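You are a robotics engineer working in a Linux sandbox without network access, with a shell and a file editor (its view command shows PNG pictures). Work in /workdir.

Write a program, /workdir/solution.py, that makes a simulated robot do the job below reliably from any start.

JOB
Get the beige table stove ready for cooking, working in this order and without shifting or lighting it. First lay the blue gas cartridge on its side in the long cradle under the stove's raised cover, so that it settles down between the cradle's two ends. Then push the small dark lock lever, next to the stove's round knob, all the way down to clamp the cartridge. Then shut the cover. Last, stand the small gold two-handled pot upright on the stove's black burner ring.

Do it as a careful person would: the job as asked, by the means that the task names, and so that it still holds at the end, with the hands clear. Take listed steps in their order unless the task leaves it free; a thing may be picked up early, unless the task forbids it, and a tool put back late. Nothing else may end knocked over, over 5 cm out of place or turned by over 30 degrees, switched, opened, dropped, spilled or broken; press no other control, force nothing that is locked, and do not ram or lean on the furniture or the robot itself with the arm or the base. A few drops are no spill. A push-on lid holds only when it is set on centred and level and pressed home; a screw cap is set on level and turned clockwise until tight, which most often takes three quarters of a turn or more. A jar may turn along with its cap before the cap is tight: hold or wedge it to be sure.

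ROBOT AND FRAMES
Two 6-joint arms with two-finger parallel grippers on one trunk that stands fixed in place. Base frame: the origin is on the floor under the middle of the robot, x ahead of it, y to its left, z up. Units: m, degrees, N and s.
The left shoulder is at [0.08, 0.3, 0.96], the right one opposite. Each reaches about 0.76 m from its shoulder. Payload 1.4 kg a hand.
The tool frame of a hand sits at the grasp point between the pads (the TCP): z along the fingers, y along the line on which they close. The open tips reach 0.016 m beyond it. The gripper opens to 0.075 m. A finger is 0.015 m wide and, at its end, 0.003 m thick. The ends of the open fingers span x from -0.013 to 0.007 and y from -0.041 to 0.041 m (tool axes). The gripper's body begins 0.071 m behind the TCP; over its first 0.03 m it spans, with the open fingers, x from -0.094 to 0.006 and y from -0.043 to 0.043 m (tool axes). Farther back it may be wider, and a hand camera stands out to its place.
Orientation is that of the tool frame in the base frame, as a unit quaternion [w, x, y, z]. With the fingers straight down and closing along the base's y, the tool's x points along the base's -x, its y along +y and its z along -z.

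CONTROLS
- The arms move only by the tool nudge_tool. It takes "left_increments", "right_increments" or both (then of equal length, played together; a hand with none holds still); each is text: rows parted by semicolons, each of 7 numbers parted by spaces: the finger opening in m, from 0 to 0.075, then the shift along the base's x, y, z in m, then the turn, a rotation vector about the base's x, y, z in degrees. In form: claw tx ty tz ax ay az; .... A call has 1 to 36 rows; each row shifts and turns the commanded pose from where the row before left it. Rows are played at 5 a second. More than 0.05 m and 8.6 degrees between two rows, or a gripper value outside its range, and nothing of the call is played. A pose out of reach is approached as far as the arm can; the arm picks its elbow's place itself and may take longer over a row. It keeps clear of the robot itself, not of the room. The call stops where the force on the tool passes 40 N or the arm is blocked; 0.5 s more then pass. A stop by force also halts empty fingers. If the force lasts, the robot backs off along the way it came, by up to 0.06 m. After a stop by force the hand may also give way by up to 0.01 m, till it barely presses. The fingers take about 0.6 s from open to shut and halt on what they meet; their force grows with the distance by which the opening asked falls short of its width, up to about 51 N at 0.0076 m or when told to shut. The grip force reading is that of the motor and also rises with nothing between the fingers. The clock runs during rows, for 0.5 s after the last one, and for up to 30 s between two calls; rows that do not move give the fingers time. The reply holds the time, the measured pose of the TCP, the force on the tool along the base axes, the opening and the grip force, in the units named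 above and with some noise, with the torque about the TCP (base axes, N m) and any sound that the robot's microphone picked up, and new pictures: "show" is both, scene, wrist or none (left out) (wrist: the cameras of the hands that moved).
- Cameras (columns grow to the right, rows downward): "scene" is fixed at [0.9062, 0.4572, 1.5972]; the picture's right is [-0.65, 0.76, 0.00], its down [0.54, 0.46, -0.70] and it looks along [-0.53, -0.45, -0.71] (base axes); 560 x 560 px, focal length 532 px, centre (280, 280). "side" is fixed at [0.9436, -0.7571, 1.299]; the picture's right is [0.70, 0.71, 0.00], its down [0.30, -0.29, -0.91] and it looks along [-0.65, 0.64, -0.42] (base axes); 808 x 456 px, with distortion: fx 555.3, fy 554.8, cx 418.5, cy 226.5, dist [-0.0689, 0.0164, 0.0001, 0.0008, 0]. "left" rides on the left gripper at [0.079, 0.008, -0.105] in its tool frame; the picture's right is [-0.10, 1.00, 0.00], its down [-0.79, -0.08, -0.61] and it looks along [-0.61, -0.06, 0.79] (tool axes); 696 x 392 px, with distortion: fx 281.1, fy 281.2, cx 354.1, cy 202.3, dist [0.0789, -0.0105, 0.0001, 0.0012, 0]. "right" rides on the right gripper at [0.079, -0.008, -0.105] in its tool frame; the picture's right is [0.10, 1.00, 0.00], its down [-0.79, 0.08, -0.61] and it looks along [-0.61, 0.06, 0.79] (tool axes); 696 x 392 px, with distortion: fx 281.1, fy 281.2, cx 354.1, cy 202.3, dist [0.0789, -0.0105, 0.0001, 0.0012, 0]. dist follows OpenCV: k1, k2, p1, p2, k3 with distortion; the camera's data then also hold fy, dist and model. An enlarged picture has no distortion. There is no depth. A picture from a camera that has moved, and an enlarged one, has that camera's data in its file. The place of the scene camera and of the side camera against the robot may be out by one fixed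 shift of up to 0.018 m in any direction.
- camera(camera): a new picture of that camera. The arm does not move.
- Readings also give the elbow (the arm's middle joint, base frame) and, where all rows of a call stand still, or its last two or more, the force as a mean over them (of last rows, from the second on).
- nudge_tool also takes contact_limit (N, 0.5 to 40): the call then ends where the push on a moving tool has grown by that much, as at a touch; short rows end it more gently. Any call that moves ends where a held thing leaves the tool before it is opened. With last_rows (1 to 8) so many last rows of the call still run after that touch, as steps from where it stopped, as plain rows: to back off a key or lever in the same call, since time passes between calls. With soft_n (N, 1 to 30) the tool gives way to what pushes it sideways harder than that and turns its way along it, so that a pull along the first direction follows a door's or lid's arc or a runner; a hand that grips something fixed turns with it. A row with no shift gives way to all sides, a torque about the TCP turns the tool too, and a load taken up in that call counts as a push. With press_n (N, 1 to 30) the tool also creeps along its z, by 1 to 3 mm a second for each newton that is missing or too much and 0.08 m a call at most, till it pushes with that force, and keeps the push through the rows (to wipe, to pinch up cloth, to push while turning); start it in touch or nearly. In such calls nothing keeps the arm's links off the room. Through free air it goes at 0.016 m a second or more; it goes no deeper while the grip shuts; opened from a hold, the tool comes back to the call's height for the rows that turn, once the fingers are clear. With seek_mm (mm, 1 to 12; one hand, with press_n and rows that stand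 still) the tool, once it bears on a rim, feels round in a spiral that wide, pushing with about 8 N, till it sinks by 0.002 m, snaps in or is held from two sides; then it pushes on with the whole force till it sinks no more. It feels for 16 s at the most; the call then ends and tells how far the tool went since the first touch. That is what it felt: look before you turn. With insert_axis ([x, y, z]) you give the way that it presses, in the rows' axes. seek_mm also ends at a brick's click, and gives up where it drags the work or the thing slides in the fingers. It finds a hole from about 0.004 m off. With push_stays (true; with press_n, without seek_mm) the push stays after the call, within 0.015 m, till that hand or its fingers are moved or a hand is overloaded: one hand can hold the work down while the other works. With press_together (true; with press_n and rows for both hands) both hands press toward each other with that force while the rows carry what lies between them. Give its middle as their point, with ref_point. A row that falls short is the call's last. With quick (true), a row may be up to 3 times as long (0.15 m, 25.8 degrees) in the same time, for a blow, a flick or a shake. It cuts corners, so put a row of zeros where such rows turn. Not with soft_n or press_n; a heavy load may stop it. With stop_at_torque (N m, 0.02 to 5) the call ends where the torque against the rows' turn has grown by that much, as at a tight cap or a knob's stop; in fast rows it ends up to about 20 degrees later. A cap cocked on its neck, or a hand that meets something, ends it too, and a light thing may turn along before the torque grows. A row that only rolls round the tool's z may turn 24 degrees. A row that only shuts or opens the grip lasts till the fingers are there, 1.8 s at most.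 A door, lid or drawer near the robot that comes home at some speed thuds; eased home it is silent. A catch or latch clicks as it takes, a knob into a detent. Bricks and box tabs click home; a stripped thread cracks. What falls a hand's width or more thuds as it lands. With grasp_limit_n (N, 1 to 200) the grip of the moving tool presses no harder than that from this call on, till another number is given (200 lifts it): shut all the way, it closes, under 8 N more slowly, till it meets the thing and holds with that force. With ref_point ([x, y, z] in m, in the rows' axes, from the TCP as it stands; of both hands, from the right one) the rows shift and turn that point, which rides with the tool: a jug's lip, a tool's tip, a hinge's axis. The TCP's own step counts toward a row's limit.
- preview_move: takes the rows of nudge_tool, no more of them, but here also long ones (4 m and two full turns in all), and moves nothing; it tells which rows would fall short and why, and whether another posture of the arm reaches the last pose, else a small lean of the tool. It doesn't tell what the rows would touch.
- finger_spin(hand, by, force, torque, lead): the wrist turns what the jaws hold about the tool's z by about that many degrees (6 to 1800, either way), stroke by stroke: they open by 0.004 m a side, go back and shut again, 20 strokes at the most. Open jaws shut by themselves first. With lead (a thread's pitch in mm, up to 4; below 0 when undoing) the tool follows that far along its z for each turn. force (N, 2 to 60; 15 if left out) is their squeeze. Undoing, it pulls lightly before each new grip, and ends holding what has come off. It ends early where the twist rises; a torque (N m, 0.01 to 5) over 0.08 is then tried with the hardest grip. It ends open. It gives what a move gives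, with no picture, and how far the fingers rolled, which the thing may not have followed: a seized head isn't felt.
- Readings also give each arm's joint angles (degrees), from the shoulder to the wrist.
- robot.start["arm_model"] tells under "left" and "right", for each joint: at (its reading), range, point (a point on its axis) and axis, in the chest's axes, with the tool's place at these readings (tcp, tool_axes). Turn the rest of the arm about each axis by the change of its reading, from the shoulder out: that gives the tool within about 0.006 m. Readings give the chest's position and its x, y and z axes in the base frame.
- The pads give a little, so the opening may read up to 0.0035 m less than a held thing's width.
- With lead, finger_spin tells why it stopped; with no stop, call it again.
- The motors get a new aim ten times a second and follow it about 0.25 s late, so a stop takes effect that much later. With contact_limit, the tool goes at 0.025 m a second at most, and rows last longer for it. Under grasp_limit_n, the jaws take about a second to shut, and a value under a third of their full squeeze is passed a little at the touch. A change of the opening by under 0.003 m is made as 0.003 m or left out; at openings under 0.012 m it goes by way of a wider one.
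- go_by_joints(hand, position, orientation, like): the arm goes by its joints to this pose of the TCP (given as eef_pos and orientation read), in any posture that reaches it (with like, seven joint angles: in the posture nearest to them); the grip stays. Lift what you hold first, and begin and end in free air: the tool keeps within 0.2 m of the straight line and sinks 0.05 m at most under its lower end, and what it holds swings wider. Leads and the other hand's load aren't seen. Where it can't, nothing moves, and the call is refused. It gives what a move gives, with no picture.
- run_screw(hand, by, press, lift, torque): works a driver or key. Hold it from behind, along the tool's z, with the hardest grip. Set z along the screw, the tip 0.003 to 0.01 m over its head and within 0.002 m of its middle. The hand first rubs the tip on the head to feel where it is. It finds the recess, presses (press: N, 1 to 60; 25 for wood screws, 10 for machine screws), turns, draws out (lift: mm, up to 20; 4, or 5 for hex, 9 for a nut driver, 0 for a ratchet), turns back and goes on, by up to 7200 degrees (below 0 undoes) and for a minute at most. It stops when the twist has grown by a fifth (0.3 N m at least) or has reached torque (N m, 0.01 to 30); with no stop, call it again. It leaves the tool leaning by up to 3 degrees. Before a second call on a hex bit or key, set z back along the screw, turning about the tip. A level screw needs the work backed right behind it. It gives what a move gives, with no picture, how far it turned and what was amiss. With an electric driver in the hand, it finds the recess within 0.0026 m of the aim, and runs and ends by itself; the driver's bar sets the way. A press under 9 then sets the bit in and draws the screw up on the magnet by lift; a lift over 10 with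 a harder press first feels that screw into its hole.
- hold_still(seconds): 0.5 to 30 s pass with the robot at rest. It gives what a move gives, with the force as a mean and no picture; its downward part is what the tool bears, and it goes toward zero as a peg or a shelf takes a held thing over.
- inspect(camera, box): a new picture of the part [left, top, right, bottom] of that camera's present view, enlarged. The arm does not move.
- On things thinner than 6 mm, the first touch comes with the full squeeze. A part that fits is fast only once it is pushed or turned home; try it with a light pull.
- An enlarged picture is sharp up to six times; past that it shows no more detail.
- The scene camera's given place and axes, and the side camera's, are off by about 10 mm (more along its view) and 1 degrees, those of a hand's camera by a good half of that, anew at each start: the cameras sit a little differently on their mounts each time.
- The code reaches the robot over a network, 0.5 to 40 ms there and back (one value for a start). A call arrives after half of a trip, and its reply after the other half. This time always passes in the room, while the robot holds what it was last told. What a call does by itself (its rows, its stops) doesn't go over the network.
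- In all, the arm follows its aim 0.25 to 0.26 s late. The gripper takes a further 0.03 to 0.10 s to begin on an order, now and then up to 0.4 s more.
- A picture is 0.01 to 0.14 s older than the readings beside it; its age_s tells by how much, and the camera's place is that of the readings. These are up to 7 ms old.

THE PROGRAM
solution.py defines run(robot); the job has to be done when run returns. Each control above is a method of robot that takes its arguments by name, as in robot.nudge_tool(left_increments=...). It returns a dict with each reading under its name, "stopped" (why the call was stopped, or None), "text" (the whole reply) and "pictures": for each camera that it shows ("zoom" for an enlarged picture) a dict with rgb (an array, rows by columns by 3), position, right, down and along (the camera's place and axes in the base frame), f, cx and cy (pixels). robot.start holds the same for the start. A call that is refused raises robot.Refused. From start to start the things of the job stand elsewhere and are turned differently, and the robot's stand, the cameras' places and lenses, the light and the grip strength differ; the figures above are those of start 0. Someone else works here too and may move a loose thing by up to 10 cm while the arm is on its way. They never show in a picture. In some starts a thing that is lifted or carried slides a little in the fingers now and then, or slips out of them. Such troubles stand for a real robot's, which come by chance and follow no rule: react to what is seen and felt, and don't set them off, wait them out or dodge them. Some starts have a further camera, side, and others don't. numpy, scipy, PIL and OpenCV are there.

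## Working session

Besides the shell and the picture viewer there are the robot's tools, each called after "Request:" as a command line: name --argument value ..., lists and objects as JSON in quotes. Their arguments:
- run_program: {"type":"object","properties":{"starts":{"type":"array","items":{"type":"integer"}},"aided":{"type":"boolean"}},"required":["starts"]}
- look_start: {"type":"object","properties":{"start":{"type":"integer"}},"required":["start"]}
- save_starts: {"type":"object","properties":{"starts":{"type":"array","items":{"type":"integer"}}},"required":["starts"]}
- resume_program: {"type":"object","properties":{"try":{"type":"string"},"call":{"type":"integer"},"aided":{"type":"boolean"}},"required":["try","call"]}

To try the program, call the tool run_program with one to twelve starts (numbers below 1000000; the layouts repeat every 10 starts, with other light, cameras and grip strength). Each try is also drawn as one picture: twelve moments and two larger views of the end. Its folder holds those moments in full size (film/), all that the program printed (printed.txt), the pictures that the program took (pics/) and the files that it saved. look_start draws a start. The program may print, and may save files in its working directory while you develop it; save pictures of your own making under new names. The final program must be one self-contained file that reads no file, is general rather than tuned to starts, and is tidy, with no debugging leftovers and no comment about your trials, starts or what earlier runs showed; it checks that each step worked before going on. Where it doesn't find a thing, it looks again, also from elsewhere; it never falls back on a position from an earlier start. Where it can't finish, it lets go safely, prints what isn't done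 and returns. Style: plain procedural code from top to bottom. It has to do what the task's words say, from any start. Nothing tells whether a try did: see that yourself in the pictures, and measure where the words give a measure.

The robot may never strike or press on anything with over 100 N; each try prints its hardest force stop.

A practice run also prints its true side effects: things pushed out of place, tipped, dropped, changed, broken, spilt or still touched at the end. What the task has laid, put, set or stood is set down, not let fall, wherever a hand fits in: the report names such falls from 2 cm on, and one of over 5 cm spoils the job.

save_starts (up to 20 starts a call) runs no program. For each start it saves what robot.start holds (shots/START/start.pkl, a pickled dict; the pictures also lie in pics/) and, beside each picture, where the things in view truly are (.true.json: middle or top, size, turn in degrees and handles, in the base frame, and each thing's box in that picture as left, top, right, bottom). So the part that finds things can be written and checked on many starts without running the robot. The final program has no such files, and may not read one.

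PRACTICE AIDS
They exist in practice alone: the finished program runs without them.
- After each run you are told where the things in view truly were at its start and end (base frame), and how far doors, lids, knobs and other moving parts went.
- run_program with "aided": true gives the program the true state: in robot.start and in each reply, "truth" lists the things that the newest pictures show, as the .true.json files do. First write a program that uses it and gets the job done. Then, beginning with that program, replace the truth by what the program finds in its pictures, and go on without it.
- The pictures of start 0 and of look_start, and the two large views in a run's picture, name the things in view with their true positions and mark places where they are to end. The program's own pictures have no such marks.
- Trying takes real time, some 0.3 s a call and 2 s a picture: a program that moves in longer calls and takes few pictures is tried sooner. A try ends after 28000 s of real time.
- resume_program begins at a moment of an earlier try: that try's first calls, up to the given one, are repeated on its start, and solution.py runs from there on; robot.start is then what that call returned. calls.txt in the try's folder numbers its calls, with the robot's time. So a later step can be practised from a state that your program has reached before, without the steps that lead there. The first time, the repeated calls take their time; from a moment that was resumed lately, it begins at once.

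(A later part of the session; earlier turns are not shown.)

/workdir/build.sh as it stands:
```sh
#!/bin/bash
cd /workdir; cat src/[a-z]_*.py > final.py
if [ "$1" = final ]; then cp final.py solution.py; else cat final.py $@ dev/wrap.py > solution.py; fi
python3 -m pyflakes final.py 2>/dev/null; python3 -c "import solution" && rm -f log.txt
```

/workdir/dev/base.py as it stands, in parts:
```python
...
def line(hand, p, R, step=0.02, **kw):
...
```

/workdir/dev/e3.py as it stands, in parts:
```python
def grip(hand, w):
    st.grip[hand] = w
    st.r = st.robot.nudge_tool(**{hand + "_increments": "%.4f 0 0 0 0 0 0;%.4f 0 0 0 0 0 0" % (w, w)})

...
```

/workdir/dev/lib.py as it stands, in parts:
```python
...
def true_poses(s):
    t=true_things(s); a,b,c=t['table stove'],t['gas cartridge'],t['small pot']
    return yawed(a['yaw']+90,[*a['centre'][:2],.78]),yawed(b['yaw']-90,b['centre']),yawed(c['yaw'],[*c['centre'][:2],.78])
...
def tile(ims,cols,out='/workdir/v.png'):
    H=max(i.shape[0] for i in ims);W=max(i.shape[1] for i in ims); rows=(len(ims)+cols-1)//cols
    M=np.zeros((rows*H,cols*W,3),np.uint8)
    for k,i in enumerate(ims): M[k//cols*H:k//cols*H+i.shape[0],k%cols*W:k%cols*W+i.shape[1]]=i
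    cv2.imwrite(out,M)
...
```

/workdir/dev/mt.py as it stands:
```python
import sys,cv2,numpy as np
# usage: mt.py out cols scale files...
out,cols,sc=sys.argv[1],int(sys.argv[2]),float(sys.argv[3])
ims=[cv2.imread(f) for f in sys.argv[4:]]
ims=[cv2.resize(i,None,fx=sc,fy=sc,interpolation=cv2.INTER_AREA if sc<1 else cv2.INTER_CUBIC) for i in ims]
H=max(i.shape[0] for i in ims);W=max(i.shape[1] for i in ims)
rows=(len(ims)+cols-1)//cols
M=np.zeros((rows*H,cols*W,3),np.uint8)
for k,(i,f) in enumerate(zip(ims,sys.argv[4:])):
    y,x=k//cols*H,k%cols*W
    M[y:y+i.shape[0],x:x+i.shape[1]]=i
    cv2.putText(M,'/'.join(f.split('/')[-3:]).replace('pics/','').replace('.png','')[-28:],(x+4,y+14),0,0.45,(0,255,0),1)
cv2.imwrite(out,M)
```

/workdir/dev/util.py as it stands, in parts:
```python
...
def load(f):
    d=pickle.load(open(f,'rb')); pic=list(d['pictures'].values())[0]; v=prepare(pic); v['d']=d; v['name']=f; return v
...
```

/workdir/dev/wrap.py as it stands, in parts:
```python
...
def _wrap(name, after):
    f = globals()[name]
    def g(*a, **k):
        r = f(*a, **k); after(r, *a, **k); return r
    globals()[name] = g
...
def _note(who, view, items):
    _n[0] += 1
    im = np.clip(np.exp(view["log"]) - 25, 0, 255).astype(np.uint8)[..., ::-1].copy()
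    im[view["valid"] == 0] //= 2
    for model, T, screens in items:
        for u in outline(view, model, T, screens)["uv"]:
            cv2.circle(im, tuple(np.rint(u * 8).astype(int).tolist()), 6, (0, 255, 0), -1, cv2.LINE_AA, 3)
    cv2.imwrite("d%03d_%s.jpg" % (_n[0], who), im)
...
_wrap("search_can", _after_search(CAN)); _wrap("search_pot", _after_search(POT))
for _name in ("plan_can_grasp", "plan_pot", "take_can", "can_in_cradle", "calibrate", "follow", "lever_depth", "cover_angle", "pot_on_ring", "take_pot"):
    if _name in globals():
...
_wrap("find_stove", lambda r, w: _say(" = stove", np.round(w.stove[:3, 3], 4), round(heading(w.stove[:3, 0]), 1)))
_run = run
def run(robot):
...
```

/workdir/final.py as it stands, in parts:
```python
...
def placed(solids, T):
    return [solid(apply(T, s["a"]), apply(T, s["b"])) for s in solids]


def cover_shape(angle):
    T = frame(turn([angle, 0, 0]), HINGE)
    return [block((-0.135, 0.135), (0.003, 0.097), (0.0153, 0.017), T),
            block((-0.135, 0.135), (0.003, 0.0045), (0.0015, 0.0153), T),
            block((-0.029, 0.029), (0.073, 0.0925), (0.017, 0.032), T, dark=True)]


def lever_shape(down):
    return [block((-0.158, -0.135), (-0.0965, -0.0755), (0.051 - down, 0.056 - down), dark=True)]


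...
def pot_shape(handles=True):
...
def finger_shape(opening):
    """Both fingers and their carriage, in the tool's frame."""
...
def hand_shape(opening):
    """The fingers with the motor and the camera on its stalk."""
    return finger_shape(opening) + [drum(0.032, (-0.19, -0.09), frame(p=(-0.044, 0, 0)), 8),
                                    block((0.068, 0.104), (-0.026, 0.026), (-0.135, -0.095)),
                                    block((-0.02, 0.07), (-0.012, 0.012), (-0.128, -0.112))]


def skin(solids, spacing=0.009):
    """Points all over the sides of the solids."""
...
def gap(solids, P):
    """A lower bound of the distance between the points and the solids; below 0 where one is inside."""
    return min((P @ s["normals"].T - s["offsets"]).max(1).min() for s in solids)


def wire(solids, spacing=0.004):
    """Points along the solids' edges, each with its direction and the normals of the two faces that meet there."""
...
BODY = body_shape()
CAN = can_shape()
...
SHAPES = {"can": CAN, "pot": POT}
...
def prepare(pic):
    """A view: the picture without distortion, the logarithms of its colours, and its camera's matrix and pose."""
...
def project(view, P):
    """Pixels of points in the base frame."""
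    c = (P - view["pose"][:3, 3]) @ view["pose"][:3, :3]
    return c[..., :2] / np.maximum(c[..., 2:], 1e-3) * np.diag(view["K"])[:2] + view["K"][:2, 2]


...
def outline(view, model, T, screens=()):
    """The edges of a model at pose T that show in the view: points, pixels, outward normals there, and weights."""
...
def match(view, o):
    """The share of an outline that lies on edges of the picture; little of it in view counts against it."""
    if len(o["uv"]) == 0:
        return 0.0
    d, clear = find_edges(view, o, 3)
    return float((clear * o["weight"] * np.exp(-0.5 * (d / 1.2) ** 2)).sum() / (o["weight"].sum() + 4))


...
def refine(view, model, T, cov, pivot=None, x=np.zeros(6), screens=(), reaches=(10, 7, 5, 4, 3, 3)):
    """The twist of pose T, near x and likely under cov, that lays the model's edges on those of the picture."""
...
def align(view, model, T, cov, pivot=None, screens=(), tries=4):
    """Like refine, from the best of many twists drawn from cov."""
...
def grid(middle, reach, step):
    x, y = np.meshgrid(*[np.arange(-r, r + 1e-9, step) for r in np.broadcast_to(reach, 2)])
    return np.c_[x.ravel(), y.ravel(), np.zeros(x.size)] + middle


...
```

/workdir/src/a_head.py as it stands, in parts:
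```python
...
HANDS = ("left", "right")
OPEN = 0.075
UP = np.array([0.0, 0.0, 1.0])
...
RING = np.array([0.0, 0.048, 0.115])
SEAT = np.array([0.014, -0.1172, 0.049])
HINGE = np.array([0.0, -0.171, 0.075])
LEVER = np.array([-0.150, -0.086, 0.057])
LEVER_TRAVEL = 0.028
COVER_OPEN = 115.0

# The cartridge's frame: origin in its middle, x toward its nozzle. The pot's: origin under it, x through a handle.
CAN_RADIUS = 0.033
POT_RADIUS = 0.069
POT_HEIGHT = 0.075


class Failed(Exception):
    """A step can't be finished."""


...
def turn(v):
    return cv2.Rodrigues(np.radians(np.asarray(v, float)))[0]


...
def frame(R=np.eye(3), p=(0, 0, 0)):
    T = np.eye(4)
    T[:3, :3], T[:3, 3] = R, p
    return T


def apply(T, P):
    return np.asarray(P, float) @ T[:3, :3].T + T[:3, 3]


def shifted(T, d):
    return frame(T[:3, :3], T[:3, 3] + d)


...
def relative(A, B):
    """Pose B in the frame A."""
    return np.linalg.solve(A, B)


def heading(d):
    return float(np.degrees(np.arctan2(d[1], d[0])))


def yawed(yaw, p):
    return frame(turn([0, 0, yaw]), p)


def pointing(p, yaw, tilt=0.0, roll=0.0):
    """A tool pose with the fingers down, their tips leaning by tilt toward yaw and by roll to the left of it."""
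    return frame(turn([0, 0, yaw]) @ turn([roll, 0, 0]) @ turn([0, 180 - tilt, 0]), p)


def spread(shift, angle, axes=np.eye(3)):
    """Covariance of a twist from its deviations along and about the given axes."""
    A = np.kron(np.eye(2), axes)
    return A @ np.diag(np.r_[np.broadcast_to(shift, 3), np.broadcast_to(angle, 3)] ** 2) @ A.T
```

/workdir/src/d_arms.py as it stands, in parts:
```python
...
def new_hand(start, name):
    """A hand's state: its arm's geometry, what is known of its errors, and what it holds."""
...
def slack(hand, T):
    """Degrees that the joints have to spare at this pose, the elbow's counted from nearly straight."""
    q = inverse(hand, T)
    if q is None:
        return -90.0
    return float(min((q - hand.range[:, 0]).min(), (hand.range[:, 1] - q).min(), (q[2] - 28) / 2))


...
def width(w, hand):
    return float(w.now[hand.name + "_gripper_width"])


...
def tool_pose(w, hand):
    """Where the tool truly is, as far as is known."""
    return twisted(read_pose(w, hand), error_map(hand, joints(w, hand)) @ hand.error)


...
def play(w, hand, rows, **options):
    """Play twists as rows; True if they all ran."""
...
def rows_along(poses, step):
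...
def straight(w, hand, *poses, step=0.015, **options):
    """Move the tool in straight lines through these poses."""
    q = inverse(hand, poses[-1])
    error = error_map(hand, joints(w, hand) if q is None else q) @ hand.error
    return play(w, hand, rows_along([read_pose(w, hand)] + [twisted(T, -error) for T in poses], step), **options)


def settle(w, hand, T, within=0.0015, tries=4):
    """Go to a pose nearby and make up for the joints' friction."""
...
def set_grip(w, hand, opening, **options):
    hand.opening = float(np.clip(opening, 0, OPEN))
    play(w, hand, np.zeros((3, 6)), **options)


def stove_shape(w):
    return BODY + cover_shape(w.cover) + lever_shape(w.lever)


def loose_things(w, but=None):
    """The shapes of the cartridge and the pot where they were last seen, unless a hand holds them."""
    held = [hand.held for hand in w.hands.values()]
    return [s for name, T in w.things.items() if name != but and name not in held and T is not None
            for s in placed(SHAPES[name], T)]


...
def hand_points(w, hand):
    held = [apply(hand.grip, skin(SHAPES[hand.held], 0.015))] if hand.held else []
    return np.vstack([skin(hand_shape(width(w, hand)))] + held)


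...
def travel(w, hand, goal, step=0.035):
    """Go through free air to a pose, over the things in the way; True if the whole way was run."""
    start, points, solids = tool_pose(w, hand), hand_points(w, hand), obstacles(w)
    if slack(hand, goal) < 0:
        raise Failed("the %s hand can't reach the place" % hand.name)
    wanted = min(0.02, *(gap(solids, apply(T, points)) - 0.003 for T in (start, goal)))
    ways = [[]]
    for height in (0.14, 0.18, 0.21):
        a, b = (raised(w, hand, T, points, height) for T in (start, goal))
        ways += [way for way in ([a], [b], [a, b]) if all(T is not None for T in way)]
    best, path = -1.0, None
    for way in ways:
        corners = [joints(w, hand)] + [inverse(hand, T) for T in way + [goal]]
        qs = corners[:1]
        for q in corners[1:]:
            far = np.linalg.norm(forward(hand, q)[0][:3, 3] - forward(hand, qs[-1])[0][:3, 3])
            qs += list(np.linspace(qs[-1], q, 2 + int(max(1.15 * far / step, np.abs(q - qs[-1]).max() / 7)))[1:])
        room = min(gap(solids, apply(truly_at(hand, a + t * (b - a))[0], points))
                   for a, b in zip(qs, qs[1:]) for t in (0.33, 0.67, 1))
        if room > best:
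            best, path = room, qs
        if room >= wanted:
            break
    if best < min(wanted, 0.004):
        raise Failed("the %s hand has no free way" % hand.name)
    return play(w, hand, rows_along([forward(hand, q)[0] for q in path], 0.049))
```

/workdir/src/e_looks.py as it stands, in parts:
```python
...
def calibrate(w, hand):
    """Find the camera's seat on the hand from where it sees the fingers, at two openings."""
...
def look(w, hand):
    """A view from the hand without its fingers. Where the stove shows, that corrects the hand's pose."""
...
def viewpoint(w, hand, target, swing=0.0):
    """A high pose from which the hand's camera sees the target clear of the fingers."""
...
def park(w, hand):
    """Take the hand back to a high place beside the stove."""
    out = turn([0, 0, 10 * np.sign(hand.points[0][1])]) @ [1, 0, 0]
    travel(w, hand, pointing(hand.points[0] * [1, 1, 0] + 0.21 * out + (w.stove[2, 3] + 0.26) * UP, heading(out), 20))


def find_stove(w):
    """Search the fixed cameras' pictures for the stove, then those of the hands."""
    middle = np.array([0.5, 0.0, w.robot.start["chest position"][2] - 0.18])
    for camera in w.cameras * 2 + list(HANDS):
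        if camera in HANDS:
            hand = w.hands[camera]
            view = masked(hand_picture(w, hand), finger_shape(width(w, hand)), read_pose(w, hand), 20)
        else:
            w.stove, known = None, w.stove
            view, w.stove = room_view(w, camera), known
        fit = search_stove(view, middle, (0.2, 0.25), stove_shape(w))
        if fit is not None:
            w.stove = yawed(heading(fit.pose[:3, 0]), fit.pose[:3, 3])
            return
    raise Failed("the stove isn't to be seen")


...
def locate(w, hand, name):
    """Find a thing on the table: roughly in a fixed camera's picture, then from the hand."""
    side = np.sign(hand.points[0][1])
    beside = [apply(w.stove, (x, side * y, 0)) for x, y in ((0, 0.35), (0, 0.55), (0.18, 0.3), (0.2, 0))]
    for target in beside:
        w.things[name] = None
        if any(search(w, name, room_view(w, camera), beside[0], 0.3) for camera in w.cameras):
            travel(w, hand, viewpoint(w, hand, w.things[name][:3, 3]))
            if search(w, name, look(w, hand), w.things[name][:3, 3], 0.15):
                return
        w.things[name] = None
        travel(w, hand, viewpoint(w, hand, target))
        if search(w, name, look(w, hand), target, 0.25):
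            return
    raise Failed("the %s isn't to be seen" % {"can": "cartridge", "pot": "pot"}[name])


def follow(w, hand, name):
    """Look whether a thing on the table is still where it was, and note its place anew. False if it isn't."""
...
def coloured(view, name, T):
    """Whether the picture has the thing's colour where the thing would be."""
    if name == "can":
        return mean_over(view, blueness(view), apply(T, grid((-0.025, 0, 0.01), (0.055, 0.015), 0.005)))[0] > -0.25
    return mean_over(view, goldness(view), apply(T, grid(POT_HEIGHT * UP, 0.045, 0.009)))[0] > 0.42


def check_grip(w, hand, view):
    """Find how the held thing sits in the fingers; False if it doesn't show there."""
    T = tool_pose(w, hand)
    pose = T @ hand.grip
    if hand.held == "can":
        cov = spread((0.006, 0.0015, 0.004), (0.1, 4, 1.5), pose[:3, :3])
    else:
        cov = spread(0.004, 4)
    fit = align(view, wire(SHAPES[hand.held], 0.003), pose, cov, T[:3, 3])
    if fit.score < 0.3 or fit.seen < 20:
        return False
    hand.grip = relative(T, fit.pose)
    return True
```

```bash
cd /workdir; rm src/g_lever.py; git init -q . 2>/dev/null; printf 'runs\nshots\npics\nstart0\n*.png\n__pycache__\n' > .gitignore; git add -A >/dev/null; git commit -qm "cartridge step" ; 
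mv src/f_can.py src/g_can.py
cat > src/f_hold.py <<'E'
# ---------------------------------------------------------------- taking and setting down

def backed_off(T, distance):
    """The tool's pose raised in the plane of its fingers."""
    up = UP - T[2, 1] * T[:3, 1]
    return shifted(T, distance * up / np.linalg.norm(up))


def can_take(w, hand, name, T):
    """Whether the open hand can come down to this pose without touching anything but that thing."""
    points, poses = skin(hand_shape(OPENING[name])), [backed_off(T, z) for z in (0, 0.035, 0.07)]
    things = placed(stove_shape(w), w.stove) + loose_things(w, name)
    return apply(T, points)[:, 2].min() > w.stove[2, 3] + 0.003 \
        and min(gap(things, apply(U, points)) for U in poses) > 0.01 and min(slack(hand, U) for U in poses[::2]) > 4


def take(w, hand, name, grasp):
    """Come down on a thing, watching it, and grip it. False if it has moved or isn't gripped."""
    def above(z):
        return backed_off(w.things[name] @ grasp, z)

    hand.opening = OPENING[name]
    travel(w, hand, above(0.07))
    for heights in ((0.065, 0.04), (0.02, 0.0), (0.0,)):
        if not follow(w, hand, name):
            break
        for z in heights:
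            settle(w, hand, above(z), 0.002, 3)
    else:
        set_grip(w, hand, 0.0)
        if GRIPPED[name][0] < width(w, hand) < GRIPPED[name][1]:
            hand.held, hand.grip = name, relative(tool_pose(w, hand), w.things[name])
            hand.grip[1, 3] = np.linalg.inv(grasp)[1, 3]
            return True
        set_grip(w, hand, OPENING[name])
    straight(w, hand, above(0.07))
    w.things[name] = None
    return False


def holds(w, hand):
    """Whether the thing is still in the fingers. If not, its place counts as unknown."""
    if hand.held and w.now[hand.name + "_finger_force"] < 15:
        set_grip(w, hand, 0.0)
    if hand.held and not GRIPPED[hand.held][0] < width(w, hand) < GRIPPED[hand.held][1]:
        w.things[hand.held], hand.held = None, None
    return hand.held is not None


def held_pose(w, hand):
    return tool_pose(w, hand) @ hand.grip


def holding_at(hand, T):
    """The tool's pose that brings the held thing to T."""
    return T @ np.linalg.inv(hand.grip)


def check_grip(w, hand):
    """Look how the held thing sits in the fingers; False if it is gone."""
    view = look(w, hand)
    if not holds(w, hand):
        return False
    T, pose, model = tool_pose(w, hand), held_pose(w, hand), wire(SHAPES[hand.held], 0.003)
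    for scale in (1, 3):
        fit = align(view, model, pose, spread(scale * np.array([0.004, 0.001, 0.004]), (2, 4 * scale, 1.5), T[:3, :3]),
                    T[:3, 3])
        if fit.score > 0.42 and fit.seen > 20:
            hand.grip = relative(T, fit.pose)
            break
    return True


def let_go(w, hand, opening):
    """Open the fingers and draw them up off the thing."""
    T = tool_pose(w, hand)
    w.things[hand.held], hand.held = level(T @ hand.grip), None
    set_grip(w, hand, opening)
    straight(w, hand, backed_off(T, 0.035), step=0.008)
    straight(w, hand, backed_off(T, 0.075))


def set_down(w, hand, rest):
    """Lower the held thing from just above a place on to it, and let go."""
    for z, within in ((0.012, 0.003), (-0.001, 0.0025)):
        if not check_grip(w, hand):
            return
        settle(w, hand, holding_at(hand, shifted(rest, z * UP)), within, 3)
    if holds(w, hand):
        let_go(w, hand, OPENING[hand.held])


E
cat > src/g_can.py <<'E'
# ---------------------------------------------------------------- the cartridge

def can_grasp(side, along, tilt, roll=0.0):
    """The tool's pose in the cartridge's frame; side is 1 with the camera toward the nozzle, -1 the other way."""
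    return frame(turn([roll, 0, 0])) @ pointing((along, 0, 0.002), 90 + 90 * side, tilt)


def seat_pose(w, above=0.0):
    return w.stove @ yawed(180, SEAT + above * UP)


def plan_can_grasp(w, hand, can, for_cradle):
    """The best way to take a cartridge that lies at this pose, or None."""
    rolls = (0, 10, -10, 20, -20, 28, -28)
    if for_cradle:
        ways = [way for way in product((1,), (-0.006, 0.006, 0.018, -0.018), (20, 24, 15), (0,))
                if all(slack(hand, seat_pose(w, z) @ can_grasp(*way)) > 4 for z in (0, 0.08))]
        ways = [way[:3] + (roll,) for way in ways for roll in rolls]
    else:
        ways = product((1, -1), (-0.006, 0.01, -0.022, 0.025, -0.04, -0.055), (10, 0, 20, 28), rolls)
    ways = sorted(ways, key=lambda way: abs(way[1] + 0.006) / 0.012 + abs(way[3]) / 8)
    return next((way for way in ways if can_take(w, hand, "can", can @ can_grasp(*way))), None)


def plan_rest(w, hand, way):
    """A pose on the table beside the stove in which the cartridge, taken that way, can be taken anew for the cradle."""
    options = []
    for spot, yaw in product(grid((-0.02, -0.375, CAN_RADIUS), (0.02, 0.025), 0.04), range(0, 360, 10)):
        rest = w.stove @ yawed(yaw, spot)
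        spare = min(slack(hand, rest @ can_grasp(*grasp)) for grasp in (way[:3], (1, 0, 20)))
        options.append((min(spare, 25) - 100 * np.linalg.norm(rest[:3, 3] - w.things["can"][:3, 3]), spare, rest))
    for _, spare, rest in sorted(options, key=lambda option: -option[0]):
        if spare > 5 and can_take(w, hand, "can", rest @ can_grasp(*way[:3])) and plan_can_grasp(w, hand, rest, True):
            return rest
    raise Failed("there is no place to turn the cartridge")


def lift_can(w, hand):
    """Lift the gripped cartridge a little, and draw it out from under the raised cover."""
    T = backed_off(tool_pose(w, hand), 0.02)
    near = apply(relative(w.stove, T @ hand.grip), skin(CAN, 0.03))
    near = near[(np.abs(near[:, 0]) < 0.16) & (near[:, 1] < HINGE[1])]
    out = shifted(T, -max(near[:, 1].max(initial=-1) + 0.27, 0) * w.stove[:3, 1])
    straight(w, hand, T, out, shifted(out, 0.025 * UP))
    held = held_pose(w, hand)
    side = np.cross(held[:3, 0], tool_pose(w, hand)[:3, 1])
    side *= np.sign(side[2]) / np.linalg.norm(side)
    hand.grip = relative(tool_pose(w, hand), frame(np.c_[held[:3, 0], np.cross(side, held[:3, 0]), side], held[:3, 3]))
    return holds(w, hand) and check_grip(w, hand)


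def lay_in_cradle(w, hand):
    """Line the held cartridge up with the cradle low over the table, carry it over the cover and lay it in."""
    beside = shifted(seat_pose(w, 0.025), -0.215 * w.stove[:3, 1] - 0.02 * w.stove[:3, 0])
    for T in (beside, seat_pose(w, 0.08)):
        travel(w, hand, holding_at(hand, T), 0.03)
        if not holds(w, hand):
            return
    for above in (0.07, 0.035, 0.002):
        if not check_grip(w, hand):
            return
        T = holding_at(hand, seat_pose(w, above))
        T[2, 3] = max(T[2, 3], w.stove[2, 3] + LOWEST_IN_CRADLE)
        if above < 0.01:
            settle(w, hand, shifted(T, 0.012 * UP), 0.0015, 3)
        settle(w, hand, T, 0.0015, 3)
    if holds(w, hand):
        let_go(w, hand, 2 * CAN_RADIUS + 0.0025)


def can_in_cradle(w, hand):
    """Look whether the cartridge lies down in the cradle."""
    T = seat_pose(w)
    travel(w, hand, w.stove @ pointing(SEAT + (-0.07, 0, 0.13), 0, 20))
    view = look(w, hand)
    fit = align(view, wire(CAN, 0.003), T, spread((0.008, 0.005, 0.004), (0.1, 3, 2), T[:3, :3]), None,
                placed(stove_shape(w), w.stove))
    ends = apply(relative(w.stove, fit.pose), [(0.09, 0, 0), (-0.09, 0, 0)])
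    if fit.score > 0.45 and coloured(view, "can", fit.pose) and ends[:, 2].max() < SEAT[2] + 0.008:
        w.things["can"] = level(fit.pose)
        return True
    return False


def load_cartridge(w):
    hand = w.hands["right"]
    for _ in range(12):
        if w.things["can"] is None:
            locate(w, hand, "can")
        way, rest = plan_can_grasp(w, hand, w.things["can"], True), None
        if way is None:
            way = plan_can_grasp(w, hand, w.things["can"], False)
            if way is None:
                raise Failed("the cartridge lies where it can't be taken")
            rest = plan_rest(w, hand, way)
        if not (take(w, hand, "can", can_grasp(*way)) and lift_can(w, hand)):
            continue
        if rest is not None:
            travel(w, hand, holding_at(hand, shifted(rest, 0.035 * UP)), 0.03)
            set_down(w, hand, rest)
            continue
        lay_in_cradle(w, hand)
        if can_in_cradle(w, hand):
            return
        w.things["can"] = None
    raise Failed("the cartridge didn't get into the cradle")


E
cat > src/h_stove.py <<'E'
# ---------------------------------------------------------------- the lever and the cover

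def touching(p, yaw, tilt, roll):
    """The pose in which the lowest part of the shut fingers is at p."""
    T = pointing((0, 0, 0), yaw, tilt, roll)
    tips = apply(T, skin(finger_shape(0.0), 0.003))
    return shifted(T, p - tips[tips[:, 2] < tips[:, 2].min() + 0.002].mean(0))


def press_down(w, hand, bottom, force):
    """Press straight down till the tool stands still against that force, or has passed the bottom; then ease off."""
    start, lead = tool_pose(w, hand)[2, 3], 0.0
    while True:
        before = tool_pose(w, hand)[2, 3]
        step = max(0.006, 0.7 * (before - bottom))
        ran = play(w, hand, rows_along([np.eye(4), frame(p=-step * UP)], 0.004))
        now = tool_pose(w, hand)[2, 3]
        lead += step - (before - now)
        stands = before - now < 0.0012 and w.now[hand.name + "_wrist_force"][2] > force
        if not ran or stands or now < bottom - 0.008 or lead > 0.012 + 0.002 * force:
            break
    play(w, hand, rows_along([np.eye(4), frame(p=(start - now + max(lead, 0) * ran) * UP)], 0.01))


def lever_depth(w, view):
    """How far down the lever shows in a view, or None."""
    depths = np.arange(-0.004, LEVER_TRAVEL + 0.007, 0.001)
    screens = placed(BODY + cover_shape(w.cover), w.stove)
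    fits = [refine(view, wire(lever_shape(depth), 0.002), w.stove, spread((0.001, 0.001, 0.0005), 0.05),
                   screens=screens, reaches=(3, 3)) for depth in depths]
    best = int(np.argmax([fit.score for fit in fits]))
    return float(depths[best]) if view["anchored"] and fits[best].score > 0.4 else None


def lock_lever(w):
    hand = w.hands["right"]
    T = w.stove @ touching(LEVER, 90, 0, -22)
    for force in (9, 15, 22):
        travel(w, hand, shifted(T, 0.06 * UP))
        set_grip(w, hand, 0.0)
        for z in (0.035, 0.012):
            look(w, hand)
            settle(w, hand, shifted(T, z * UP), 0.002, 3)
        press_down(w, hand, T[2, 3] - LEVER_TRAVEL, force)
        hand.opening = OPEN
        travel(w, hand, w.stove @ pointing(LEVER + (-0.06, -0.01, 0.07), 60, 15, -15))
        depth = lever_depth(w, look(w, hand))
        if depth is not None:
            w.lever = depth
            if depth > LEVER_TRAVEL - 0.003:
                w.lever = LEVER_TRAVEL
                return
    raise Failed("the lever didn't go down")


def cover_angle(w, view):
    """The angle at which the cover shows in a view, or None."""
    screens = placed(BODY, w.stove)
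    angles = np.arange(-3, COVER_OPEN + 6, 1.5)
    scores = [match(view, outline(view, wire(cover_shape(angle)), w.stove, screens)) for angle in angles]
    best = int(np.argmax(scores))
    return float(angles[best]) if view["anchored"] and scores[best] > 0.35 else None


def shut_cover(w):
    """Push the cover along its arc with the fingertips, beside its handle, and press it home."""
    hand = w.hands["right"]

    def on_cover(angle):
        return w.stove @ touching(apply(frame(turn([angle, 0, 0]), HINGE), (-0.07, 0.08, 0.018)), 0, 15, 0)

    for force in (5, 9, 14):
        start = w.cover + 18
        travel(w, hand, shifted(on_cover(start), 0.05 * UP))
        set_grip(w, hand, 0.0)
        look(w, hand)
        settle(w, hand, on_cover(start), 0.003, 2)
        straight(w, hand, *[on_cover(angle) for angle in np.arange(start - 6, 11, -6)], on_cover(10), step=0.01)
        press_down(w, hand, on_cover(0)[2, 3], force)
        w.cover, hand.opening = 0.0, OPEN
        travel(w, hand, w.stove @ pointing(SEAT + (-0.1, 0.0, 0.16), 0, 20))
        angle = cover_angle(w, look(w, hand))
        if angle is not None:
            if angle < 4:
                return
            w.cover = angle
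    raise Failed("the cover didn't shut")


E
cat > src/i_pot.py <<'E'
# ---------------------------------------------------------------- the pot

def pot_grasp(angle, side, tilt):
    """The tool's pose in the pot's frame, pinching the rim at that angle from a handle."""
    return yawed(angle, (0, 0, 0)) @ pointing((POT_RADIUS, 0, POT_HEIGHT - 0.012), 90 * side, tilt)


def ring_pose(w, hand, grasp, pot):
    """The pot's pose on the ring that suits this grasp best, and how well."""
    options = []
    for swing in range(-90, 91, 15):
        T = yawed(heading(pot[:3, 0]) + swing, apply(w.stove, RING))
        spare = min(slack(hand, shifted(T, z * UP) @ grasp) for z in (0, 0.05))
        options.append((min(spare, 18) - abs(swing) / 30 if spare > 4 else -np.inf, T))
    return max(options, key=lambda option: option[0])


def plan_pot(w, hand):
    """The best grasp on the pot's rim between its handles, and the pose on the ring that goes with it."""
    pot, options = w.things["pot"], []
    for angle, side, tilt in product((90, 70, 110, 270, 250, 290), (1, -1), (20, 10, 28)):
        grasp = pot_grasp(angle, side, tilt)
        if can_take(w, hand, "pot", pot @ grasp):
            merit, ring = ring_pose(w, hand, grasp, pot)
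            merit += min(slack(hand, pot @ grasp), 25) / 3 - abs(angle % 180 - 90) / 20 - abs(tilt - 20) / 10
            options.append((merit, grasp, ring))
    merit, grasp, ring = max(options, key=lambda option: option[0], default=(-np.inf, None, None))
    if merit == -np.inf:
        raise Failed("the pot stands where it can't be taken")
    return grasp, ring


def pot_on_ring(w, hand):
    """Look whether the pot stands level on the middle of the ring."""
    ring = apply(w.stove, RING)
    travel(w, hand, viewpoint(w, hand, ring))
    view = look(w, hand)
    fit = align(view, wire(pot_shape(handles=False), 0.003), frame(p=ring), spread((0.008, 0.008, 0.004), (3, 3, 0.1)))
    off = fit.pose[:3, 3] - ring
    return fit.score > 0.4 and coloured(view, "pot", fit.pose) and np.linalg.norm(off) < 0.015 and fit.pose[2, 2] > 0.995


def place_pot(w):
    hand = w.hands["left"]
    for _ in range(8):
        if w.things["pot"] is None:
            locate(w, hand, "pot")
        grasp, ring = plan_pot(w, hand)
        if not take(w, hand, "pot", grasp):
            continue
        straight(w, hand, shifted(tool_pose(w, hand), 0.035 * UP))
        if not (holds(w, hand) and check_grip(w, hand)):
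            continue
        travel(w, hand, holding_at(hand, shifted(ring, 0.035 * UP)), 0.03)
        set_down(w, hand, ring)
        if pot_on_ring(w, hand):
            return
        w.things["pot"] = None
    raise Failed("the pot didn't get on to the ring")


E
cat > src/z_run.py <<'E'
# ---------------------------------------------------------------- the job

def new_world(robot):
    return SimpleNamespace(robot=robot, now=robot.start, stove=None, cover=COVER_OPEN, lever=0.0,
                           things={"can": None, "pot": None},
                           hands={name: new_hand(robot.start, name) for name in HANDS},
                           cameras=[name for name in ("scene", "side") if name in robot.start["pictures"]])


def get_ready(w):
    """Lift the hands clear, find the stove, and calibrate the hands' cameras over the table."""
    for hand in w.hands.values():
        straight(w, hand, shifted(tool_pose(w, hand), 0.1 * UP), step=0.025)
    find_stove(w)
    for hand in w.hands.values():
        for swing in (15, 30, 0):
            out = turn([0, 0, swing * np.sign(hand.points[0][1])]) @ [1, 0, 0]
            travel(w, hand, pointing(hand.points[0] * [1, 1, 0] + 0.24 * out + (w.stove[2, 3] + 0.2) * UP, heading(out)))
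            if calibrate(w, hand):
                break
        park(w, hand)


def run(robot):
    w = new_world(robot)
    get_ready(w)
    load_cartridge(w)
    lock_lever(w)
    shut_cover(w)
    park(w, w.hands["right"])
    place_pot(w)
    park(w, w.hands["left"])
E
python3 - <<'E'
import re
s=open('/workdir/src/e_looks.py').read()
s=s[:s.index("def check_grip")].rstrip()+"\n\n\n"
s=s.replace("yawed(heading(fit.pose[:3, 0]), fit.pose[:3, 3])","level(fit.pose)")
s=s.replace('''    side = np.sign(hand.points[0][1])
    beside''','''    side, hand.opening = np.sign(hand.points[0][1]), OPEN
    beside''')
open('/workdir/src/e_looks.py','w').write(s)
s=open('/workdir/src/a_head.py').read()
s=s.replace('''POT_HEIGHT = 0.075
''','''POT_HEIGHT = 0.075

# For each thing: the opening with which the fingers come to it, and the range that they read when they hold it.
OPENING = {"can": OPEN, "pot": 0.045}
GRIPPED = {"can": (0.058, 0.069), "pot": (0.0004, 0.008)}
''').replace('''COVER_OPEN = 115.0
''','''COVER_OPEN = 115.0
LOWEST_IN_CRADLE = 0.0625  # the tool's height under which the fingers have no room to open between the walls
''').replace('''def pointing(''','''def level(T):
    return yawed(heading(T[:3, 0]), T[:3, 3])


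def pointing(''')
open('/workdir/src/a_head.py','w').write(s)
s=open('/workdir/src/d_arms.py').read()
s=s.replace("for height in (0.14, 0.18, 0.21):","for height in (0.11, 0.14, 0.18, 0.21):")
s=s.replace("skin(hand_shape(width(w, hand)))] + held","skin(hand_shape(max(width(w, hand), 0 if hand.held else hand.opening)))] + held")
open('/workdir/src/d_arms.py','w').write(s)
s=open('/workdir/dev/wrap.py').read()
s=s.replace('"take_can"','"take"').replace('"take_pot"','"holds_"')
s=s.replace('_run = run','''_wrap("lever_depth", lambda r, w, view: _note("lever", view, [(wire(lever_shape(r or 0), 0.002), w.stove, placed(BODY, w.stove))]))
_wrap("cover_angle", lambda r, w, view: _note("cover", view, [(wire(cover_shape(r or 0)), w.stove, placed(BODY, w.stove))]))
_run = run''')
open('/workdir/dev/wrap.py','w').write(s)
E
./build.sh; python3 - <<'E'
exec(open('/workdir/dev/lib.py').read())
for s in range(10):
    st=pickle.load(open('shots/%d/start.pkl'%s,'rb'))
    w=new_world(SimpleNamespace(start=st)); w.stove,can,pot=true_poses(s); h=w.hands['right']; w.things={'can':can,'pot':pot}
    t=time.time(); way=plan_can_grasp(w,h,can,True); txt=''
    if way is None:
        way=plan_can_grasp(w,h,can,False); rest=plan_rest(w,h,way); txt='rest %s %d -> %s'%(np.round(relative(w.stove,rest)[:2,3]*1000),heading(rest[:3,0]),plan_can_grasp(w,h,rest,True))
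    t1=time.time(); w.cover=0; g,r=plan_pot(w,w.hands['left']); G=pot@g; Rr=r@g
    print(s,way,txt,'%.1fs'%(t1-t),'| pot',np.round((G[:3,3]-pot[:3,3])*1000),'yaw %d tilt %d'%(heading(-G[:3,0]),-np.degrees(np.arcsin(G[2,0]))),'-> yaw %d'%heading(-Rr[:3,0]),'slack %d %d'%(slack(w.hands['left'],G),slack(w.hands['left'],shifted(Rr,.04*UP))),'%.1fs'%(time.time()-t1))
E
```

```text
0 (-1, -0.006, 10, 0) rest [ -40. -400.] 80 -> (1, -0.006, 20, 0) 7.2s | pot [16. 67. 63.] yaw -13 tilt 27 -> yaw 17 slack 36 12 3.8s
1 (1, -0.006, 20, -20)  0.7s | pot [18. 67. 63.] yaw -14 tilt 20 -> yaw -14 slack 39 24 2.7s
2 (-1, -0.006, 10, 10) rest [   0. -400.] 80 -> (1, -0.006, 20, 0) 6.5s | pot [-62.  30.  63.] yaw 63 tilt 27 -> yaw 18 slack 47 21 6.8sbash: git: command not found
bash: git: command not found
Traceback (most recent call last):
  File "<stdin>", line 7, in <module>
  File "/workdir/src/g_can.py", line 30, in plan_rest
    spare = min(slack(hand, rest @ can_grasp(*grasp)) for grasp in (way[:3], (1, 0, 20)))
                                                                    ~~~^^^^
TypeError: 'NoneType' object is not subscriptable
```

```bash
cd /workdir; python3 - <<'E'
exec(open('/workdir/dev/lib.py').read())
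for s in (3,4,6):
    st=pickle.load(open('shots/%d/start.pkl'%s,'rb'))
    w=new_world(SimpleNamespace(start=st)); w.stove,can,pot=true_poses(s); h=w.hands['right']; w.things={'can':can,'pot':pot}
    pts=skin(hand_shape(OPEN)); th=placed(stove_shape(w),w.stove); res=[]
    back=skin(hand_shape(OPEN)[7:]+hand_shape(OPEN)[:1])
    for way in product((1,-1),(-0.05,-0.025,0,0.018,0.035),(-10,0,10,20,28,38),(0,10,-10,20,-20,28,-28)):
        T=can@can_grasp(*way); P=[backed_off(T,z) for z in (0,.035,.07)]
        g=min(gap(th,apply(U,pts)) for U in P)
        if g>0.0:
            res.append((round(g*1000),way,round(min(slack(h,U) for U in P[::2])),round((apply(T,pts)[:,2].min()-.78)*1000),round(gap(placed(CAN,can),apply(T,back))*1000)))
    print(s,[r for r in sorted(res,reverse=True) if r[2]>0 and r[3]>2 and r[4]>3][:14])
E
rm -f v.png; python3 dev/mt.py v.png 2 1 runs/002_start0/pics/011_zoom.png runs/003_start5/pics/006_zoom.png runs/003_start5/pics/007_zoom.png runs/003_start5/pics/008_zoom.png
```

```text
3 [(13, (1, 0.035, 38, -20), 24, 7, 16), (6, (1, 0.018, 38, -20), 22, 7, 7), (3, (1, 0.035, 38, -10), 31, 13, 16), (2, (1, 0.035, 28, -20), 16, 6, 17)]
4 [(12, (-1, 0.035, 0, 28), 17, 3, 27), (8, (-1, 0.018, 0, 28), 21, 3, 27), (6, (-1, 0, 0, 28), 24, 3, 27), (1, (-1, 0.035, 0, 20), 10, 8, 27), (1, (-1, 0, -10, 20), 8, 7, 27)]
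6 [(29, (1, -0.05, 0, -28), 4, 3, 27), (16, (1, -0.05, 0, -20), 1, 8, 27), (14, (1, -0.05, 10, -20), 17, 7, 25), (12, (1, -0.025, 0, -20), 12, 8, 27), (11, (1, -0.025, 0, -28), 14, 3, 27), (8, (1, -0.05, 20, -20), 27, 6, 20), (5, (1, 0, 0, -28), 20, 3, 27), (2, (1, 0.018, 0, -28), 24, 3, 27)]
```

View /workdir/v.png

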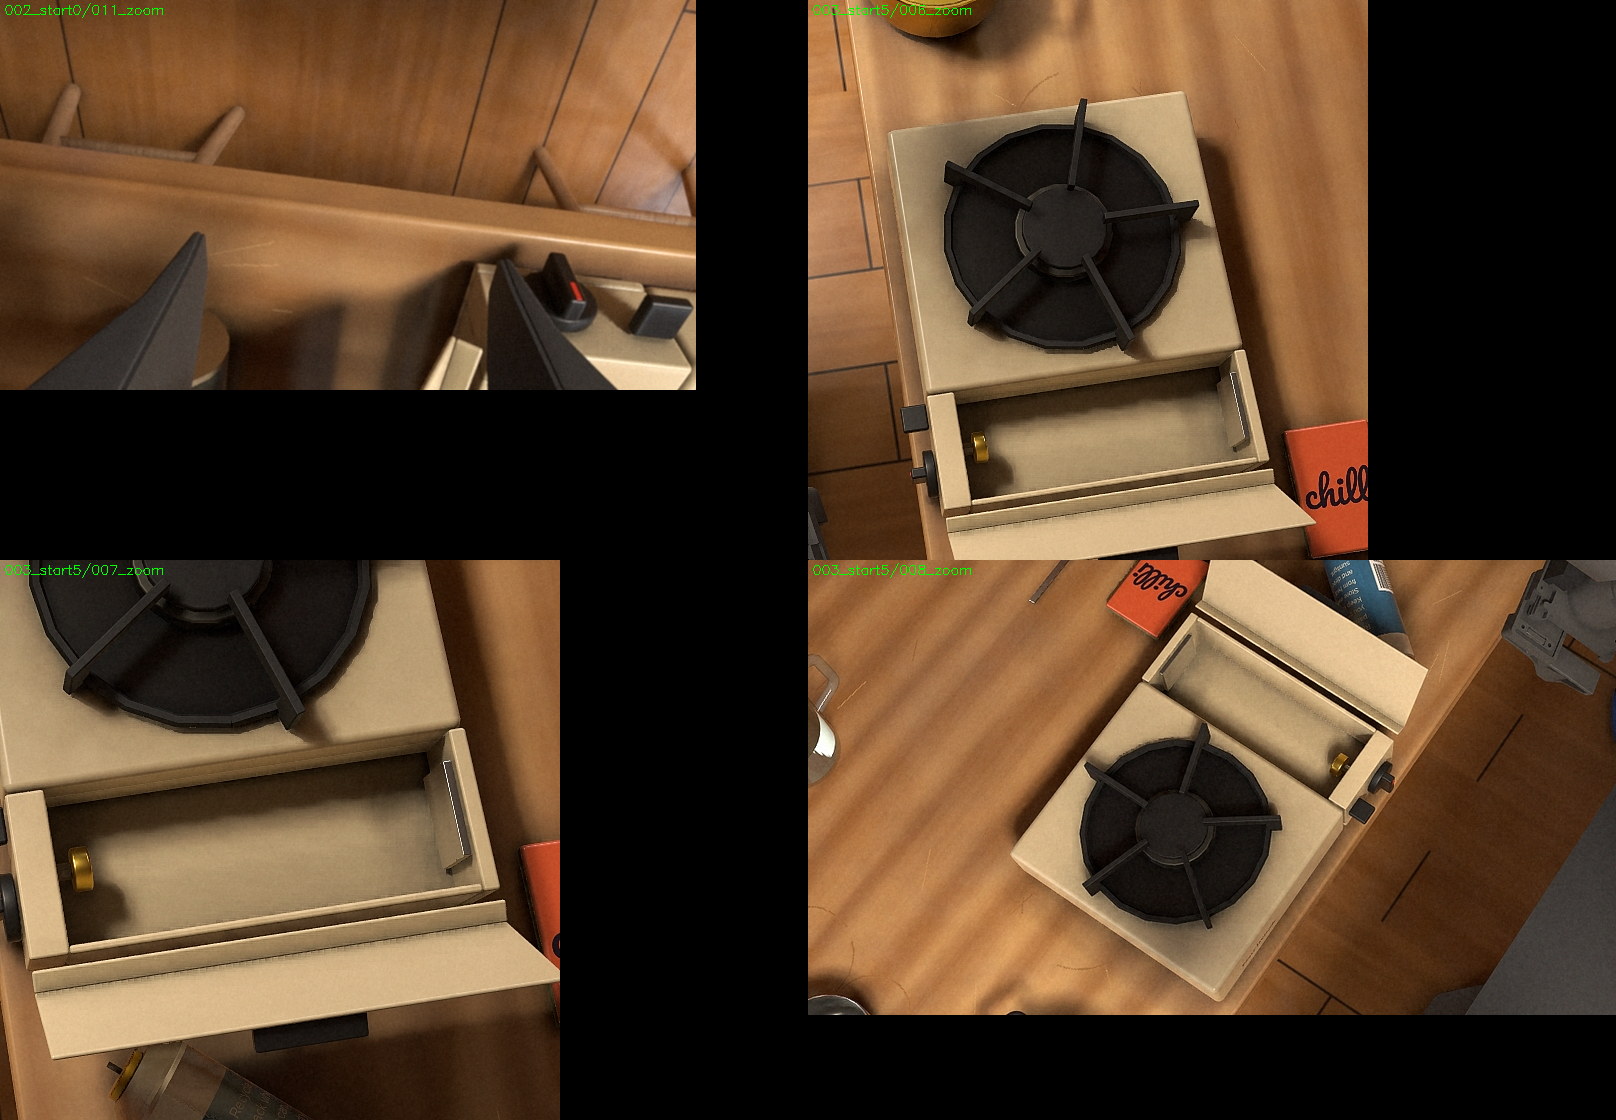

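```bash
cd /workdir; cat > dev/x2.py <<'E'

def run(robot):
    w = new_world(robot)
    for hand in w.hands.values():
        straight(w, hand, shifted(tool_pose(w, hand), 0.1 * UP), step=0.025)
    w.stove = yawed(0, (0.522, 0.002, 0.78))
    hand = w.hands["left"]
    eye = np.array(robot.start["pictures"]["scene"]["position"])
    p = np.array([0.52, 0.33, 1.12])
    d = (eye - p) / np.linalg.norm(eye - p)
    out = []
    for k, T in enumerate([pointing(p, 15, 90, 0), pointing(p, 15, 140, 0), pointing(p, 15, 50, 0), pointing(p, 15, 50, 0) @ yawed(90, (0, 0, 0))]):
        travel(w, hand, T)
        v = prepare(robot.camera(camera="scene")["pictures"]["scene"])
        c = project(v, apply(tool_pose(w, hand), (-0.03, 0, -0.05)))
        box = [int(c[0] - 100), int(c[1] - 100), int(c[0] + 100), int(c[1] + 100)]
        try:
            z = robot.inspect(camera="scene", box=[max(0, min(559, b)) for b in box])["pictures"]["zoom"]
            out.append((z, tool_pose(w, hand)))
        except Exception as e: print(e)
    _pk.dump(out, open("g.pkl", "wb"))
E
./build.sh dev/x2.py
```

```text
(no output)
```

Request:
run_program --starts '[0]'

```text
start 0: the program ran to its end; ended at 7 s after 5 calls; force stops 0; side effects: none; picture: runs/007_start0/film.png
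truly, at the start (base frame, m): gas cartridge middle [0.541, -0.336, 0.813], turned 86.0 degrees; cartridge bay top [0.533, -0.115, 0.796], turned -90.0 degrees; cartridge lock lever middle [0.375, -0.084, 0.834], slid to 0.0 (shut 0.0, open 0.028); cartridge cover middle [0.522, -0.203, 0.891], turned to 115.0 degrees (shut 0.0, open 115.0); small pot middle [0.465, 0.363, 0.818], turned -13.0 degrees; table stove ring top [0.522, 0.05, 0.895], turned -90.0 degrees; floor fan vanes middle [0.112, -0.736, 0.99], turned to 0.0 degrees (shut 0.0, open 180.0); table stove middle [0.522, 0.002, 0.837], turned -90.0 degrees; steel rice bowl middle [0.695, 0.435, 0.808], turned -90.0 degrees; rice measure middle [0.69, 0.57, 0.815], turned -90.0 degrees; table stove gas inlet middle [0.426, -0.115, 0.829], slid to -0.0 (shut 0.0, open 0.009); table stove knob middle [0.378, -0.13, 0.822], turned to 0.0 degrees (shut 0.0, open 150.0)
truly, at the end (base frame, m): gas cartridge middle [0.541, -0.336, 0.813], turned 86.0 degrees; cartridge bay top [0.533, -0.115, 0.796], turned -90.0 degrees; cartridge lock lever middle [0.375, -0.084, 0.834], slid to 0.0 (shut 0.0, open 0.028); cartridge cover middle [0.522, -0.203, 0.891], turned to 115.0 degrees (shut 0.0, open 115.0); small pot middle [0.465, 0.363, 0.818], turned -13.0 degrees; table stove ring top [0.522, 0.05, 0.895], turned -90.0 degrees; floor fan vanes middle [0.112, -0.736, 0.99], turned to 0.0 degrees (shut 0.0, open 180.0); steel rice bowl middle [0.695, 0.435, 0.808], turned -90.0 degrees; table stove middle [0.522, 0.002, 0.837], turned -90.0 degrees; rice measure middle [0.69, 0.57, 0.815], turned -90.0 degrees
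truly, parts that move: cartridge lock lever slides from 0 (shut) to 28 (open) mm: 0 at the start, 0 to 0 on the way, 0 at the end; cartridge cover turns from 0 (shut) to 115 (open) degrees: 115 at the start, 115 to 115 on the way, 115 at the end; floor fan vanes turns from 0 (shut) to 180 (open) degrees: 0 at the start, 0 to 0 on the way, 0 at the end; table stove gas inlet slides from 0 (shut) to 9 (open) mm: -0 at the start, -0 to -0 on the way, -0 at the end; table stove knob turns from 0 (shut) to 150 (open) degrees: 0 at the start, 0 to 0 on the way, 0 at the end
Traceback (most recent call last):
  File "solution.py", line 1308, in run
    _run(robot)
    ~~~~^^^^^^^
  File "solution.py", line 1241, in run
    travel(w, hand, T)
    ~~~~~~^^^^^^^^^^^^
  File "solution.py", line 675, in travel
    raise Failed("the %s hand can't reach the place" % hand.name)
<run_path>.Failed: the left hand can't reach the place
```

```bash
cd /workdir; python3 - <<'E'
s=open('dev/x2.py').read()
a=s.index("    for k, T in enumerate"); b=s.index("        v = prepare")
s=s[:a]+'''    for k, T in enumerate([pointing(p, 5, 75) @ yawed(r, (0, 0, 0)) for r in (0, 45, 90, -60)] + [pointing(p, 10, 115), pointing(p, -40, 80) @ yawed(60, (0, 0, 0))]):
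        if slack(hand, T) < 1: continue
        travel(w, hand, T)
'''+s[b:]
s=s.replace("0.52, 0.33, 1.12","0.56, 0.25, 1.15")
open('dev/x2.py','w').write(s)
E
./build.sh dev/x2.py
```

```text
(no output)
```

Request:
run_program --starts '[0]'

```text
start 0: the program ran to its end; ended at 22 s after 20 calls; force stops 0; side effects: none; picture: runs/008_start0/film.png
truly, at the start (base frame, m): gas cartridge middle [0.541, -0.336, 0.813], turned 86.0 degrees; cartridge bay top [0.533, -0.115, 0.796], turned -90.0 degrees; cartridge lock lever middle [0.375, -0.084, 0.834], slid to 0.0 (shut 0.0, open 0.028); cartridge cover middle [0.522, -0.203, 0.891], turned to 115.0 degrees (shut 0.0, open 115.0); small pot middle [0.465, 0.363, 0.818], turned -13.0 degrees; table stove ring top [0.522, 0.05, 0.895], turned -90.0 degrees; floor fan vanes middle [0.112, -0.736, 0.99], turned to 0.0 degrees (shut 0.0, open 180.0); table stove middle [0.522, 0.002, 0.837], turned -90.0 degrees; steel rice bowl middle [0.695, 0.435, 0.808], turned -90.0 degrees; rice measure middle [0.69, 0.57, 0.815], turned -90.0 degrees; table stove gas inlet middle [0.426, -0.115, 0.829], slid to -0.0 (shut 0.0, open 0.009); table stove knob middle [0.378, -0.13, 0.822], turned to 0.0 degrees (shut 0.0, open 150.0)
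truly, at the end (base frame, m): gas cartridge middle [0.541, -0.336, 0.813], turned 86.0 degrees; cartridge bay top [0.533, -0.115, 0.796], turned -90.0 degrees; cartridge lock lever middle [0.375, -0.084, 0.834], slid to 0.0 (shut 0.0, open 0.028); cartridge cover middle [0.522, -0.203, 0.891], turned to 115.0 degrees (shut 0.0, open 115.0); small pot middle [0.465, 0.363, 0.818], turned -13.0 degrees; table stove ring top [0.522, 0.05, 0.895], turned -90.0 degrees; floor fan vanes middle [0.112, -0.736, 0.99], turned to 0.0 degrees (shut 0.0, open 180.0); table stove middle [0.522, 0.002, 0.837], turned -90.0 degrees; steel rice bowl middle [0.695, 0.435, 0.808], turned -90.0 degrees
truly, parts that move: cartridge lock lever slides from 0 (shut) to 28 (open) mm: 0 at the start, 0 to 0 on the way, 0 at the end; cartridge cover turns from 0 (shut) to 115 (open) degrees: 115 at the start, 115 to 115 on the way, 115 at the end; floor fan vanes turns from 0 (shut) to 180 (open) degrees: 0 at the start, 0 to 0 on the way, 0 at the end; table stove gas inlet slides from 0 (shut) to 9 (open) mm: -0 at the start, -0 to -0 on the way, -0 at the end; table stove knob turns from 0 (shut) to 150 (open) degrees: 0 at the start, 0 to 0 on the way, 0 at the end
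```

```bash
cd /workdir; rm -f v.png; cat > dev/t7.py <<'E'
exec(open('/workdir/dev/lib.py').read())
out=pickle.load(open(sorted(glob.glob('runs/*/g.pkl'))[-1],'rb')); ims=[]
for z,T in out:
    v=prepare(z); im=np.ascontiguousarray(z['rgb'][...,::-1]); im=np.clip(255*(im/255.)**0.6,0,255).astype(np.uint8)
    f=align(v,wire(finger_shape(OPEN)[1:]),T,spread(0.012,1.5))
    for s in hand_shape(OPEN):
        for a,b in zip(project(v,apply(f.pose,s['from'])),project(v,apply(f.pose,s['to']))): cv2.line(im,tuple((a*8).astype(int).tolist()),tuple((b*8).astype(int).tolist()),(0,255,0),1,cv2.LINE_AA,3)
    ims.append(cv2.resize(im,(480,480)))
tile(ims,3)
E
python3 dev/t7.py
```

```text
(no output)
```

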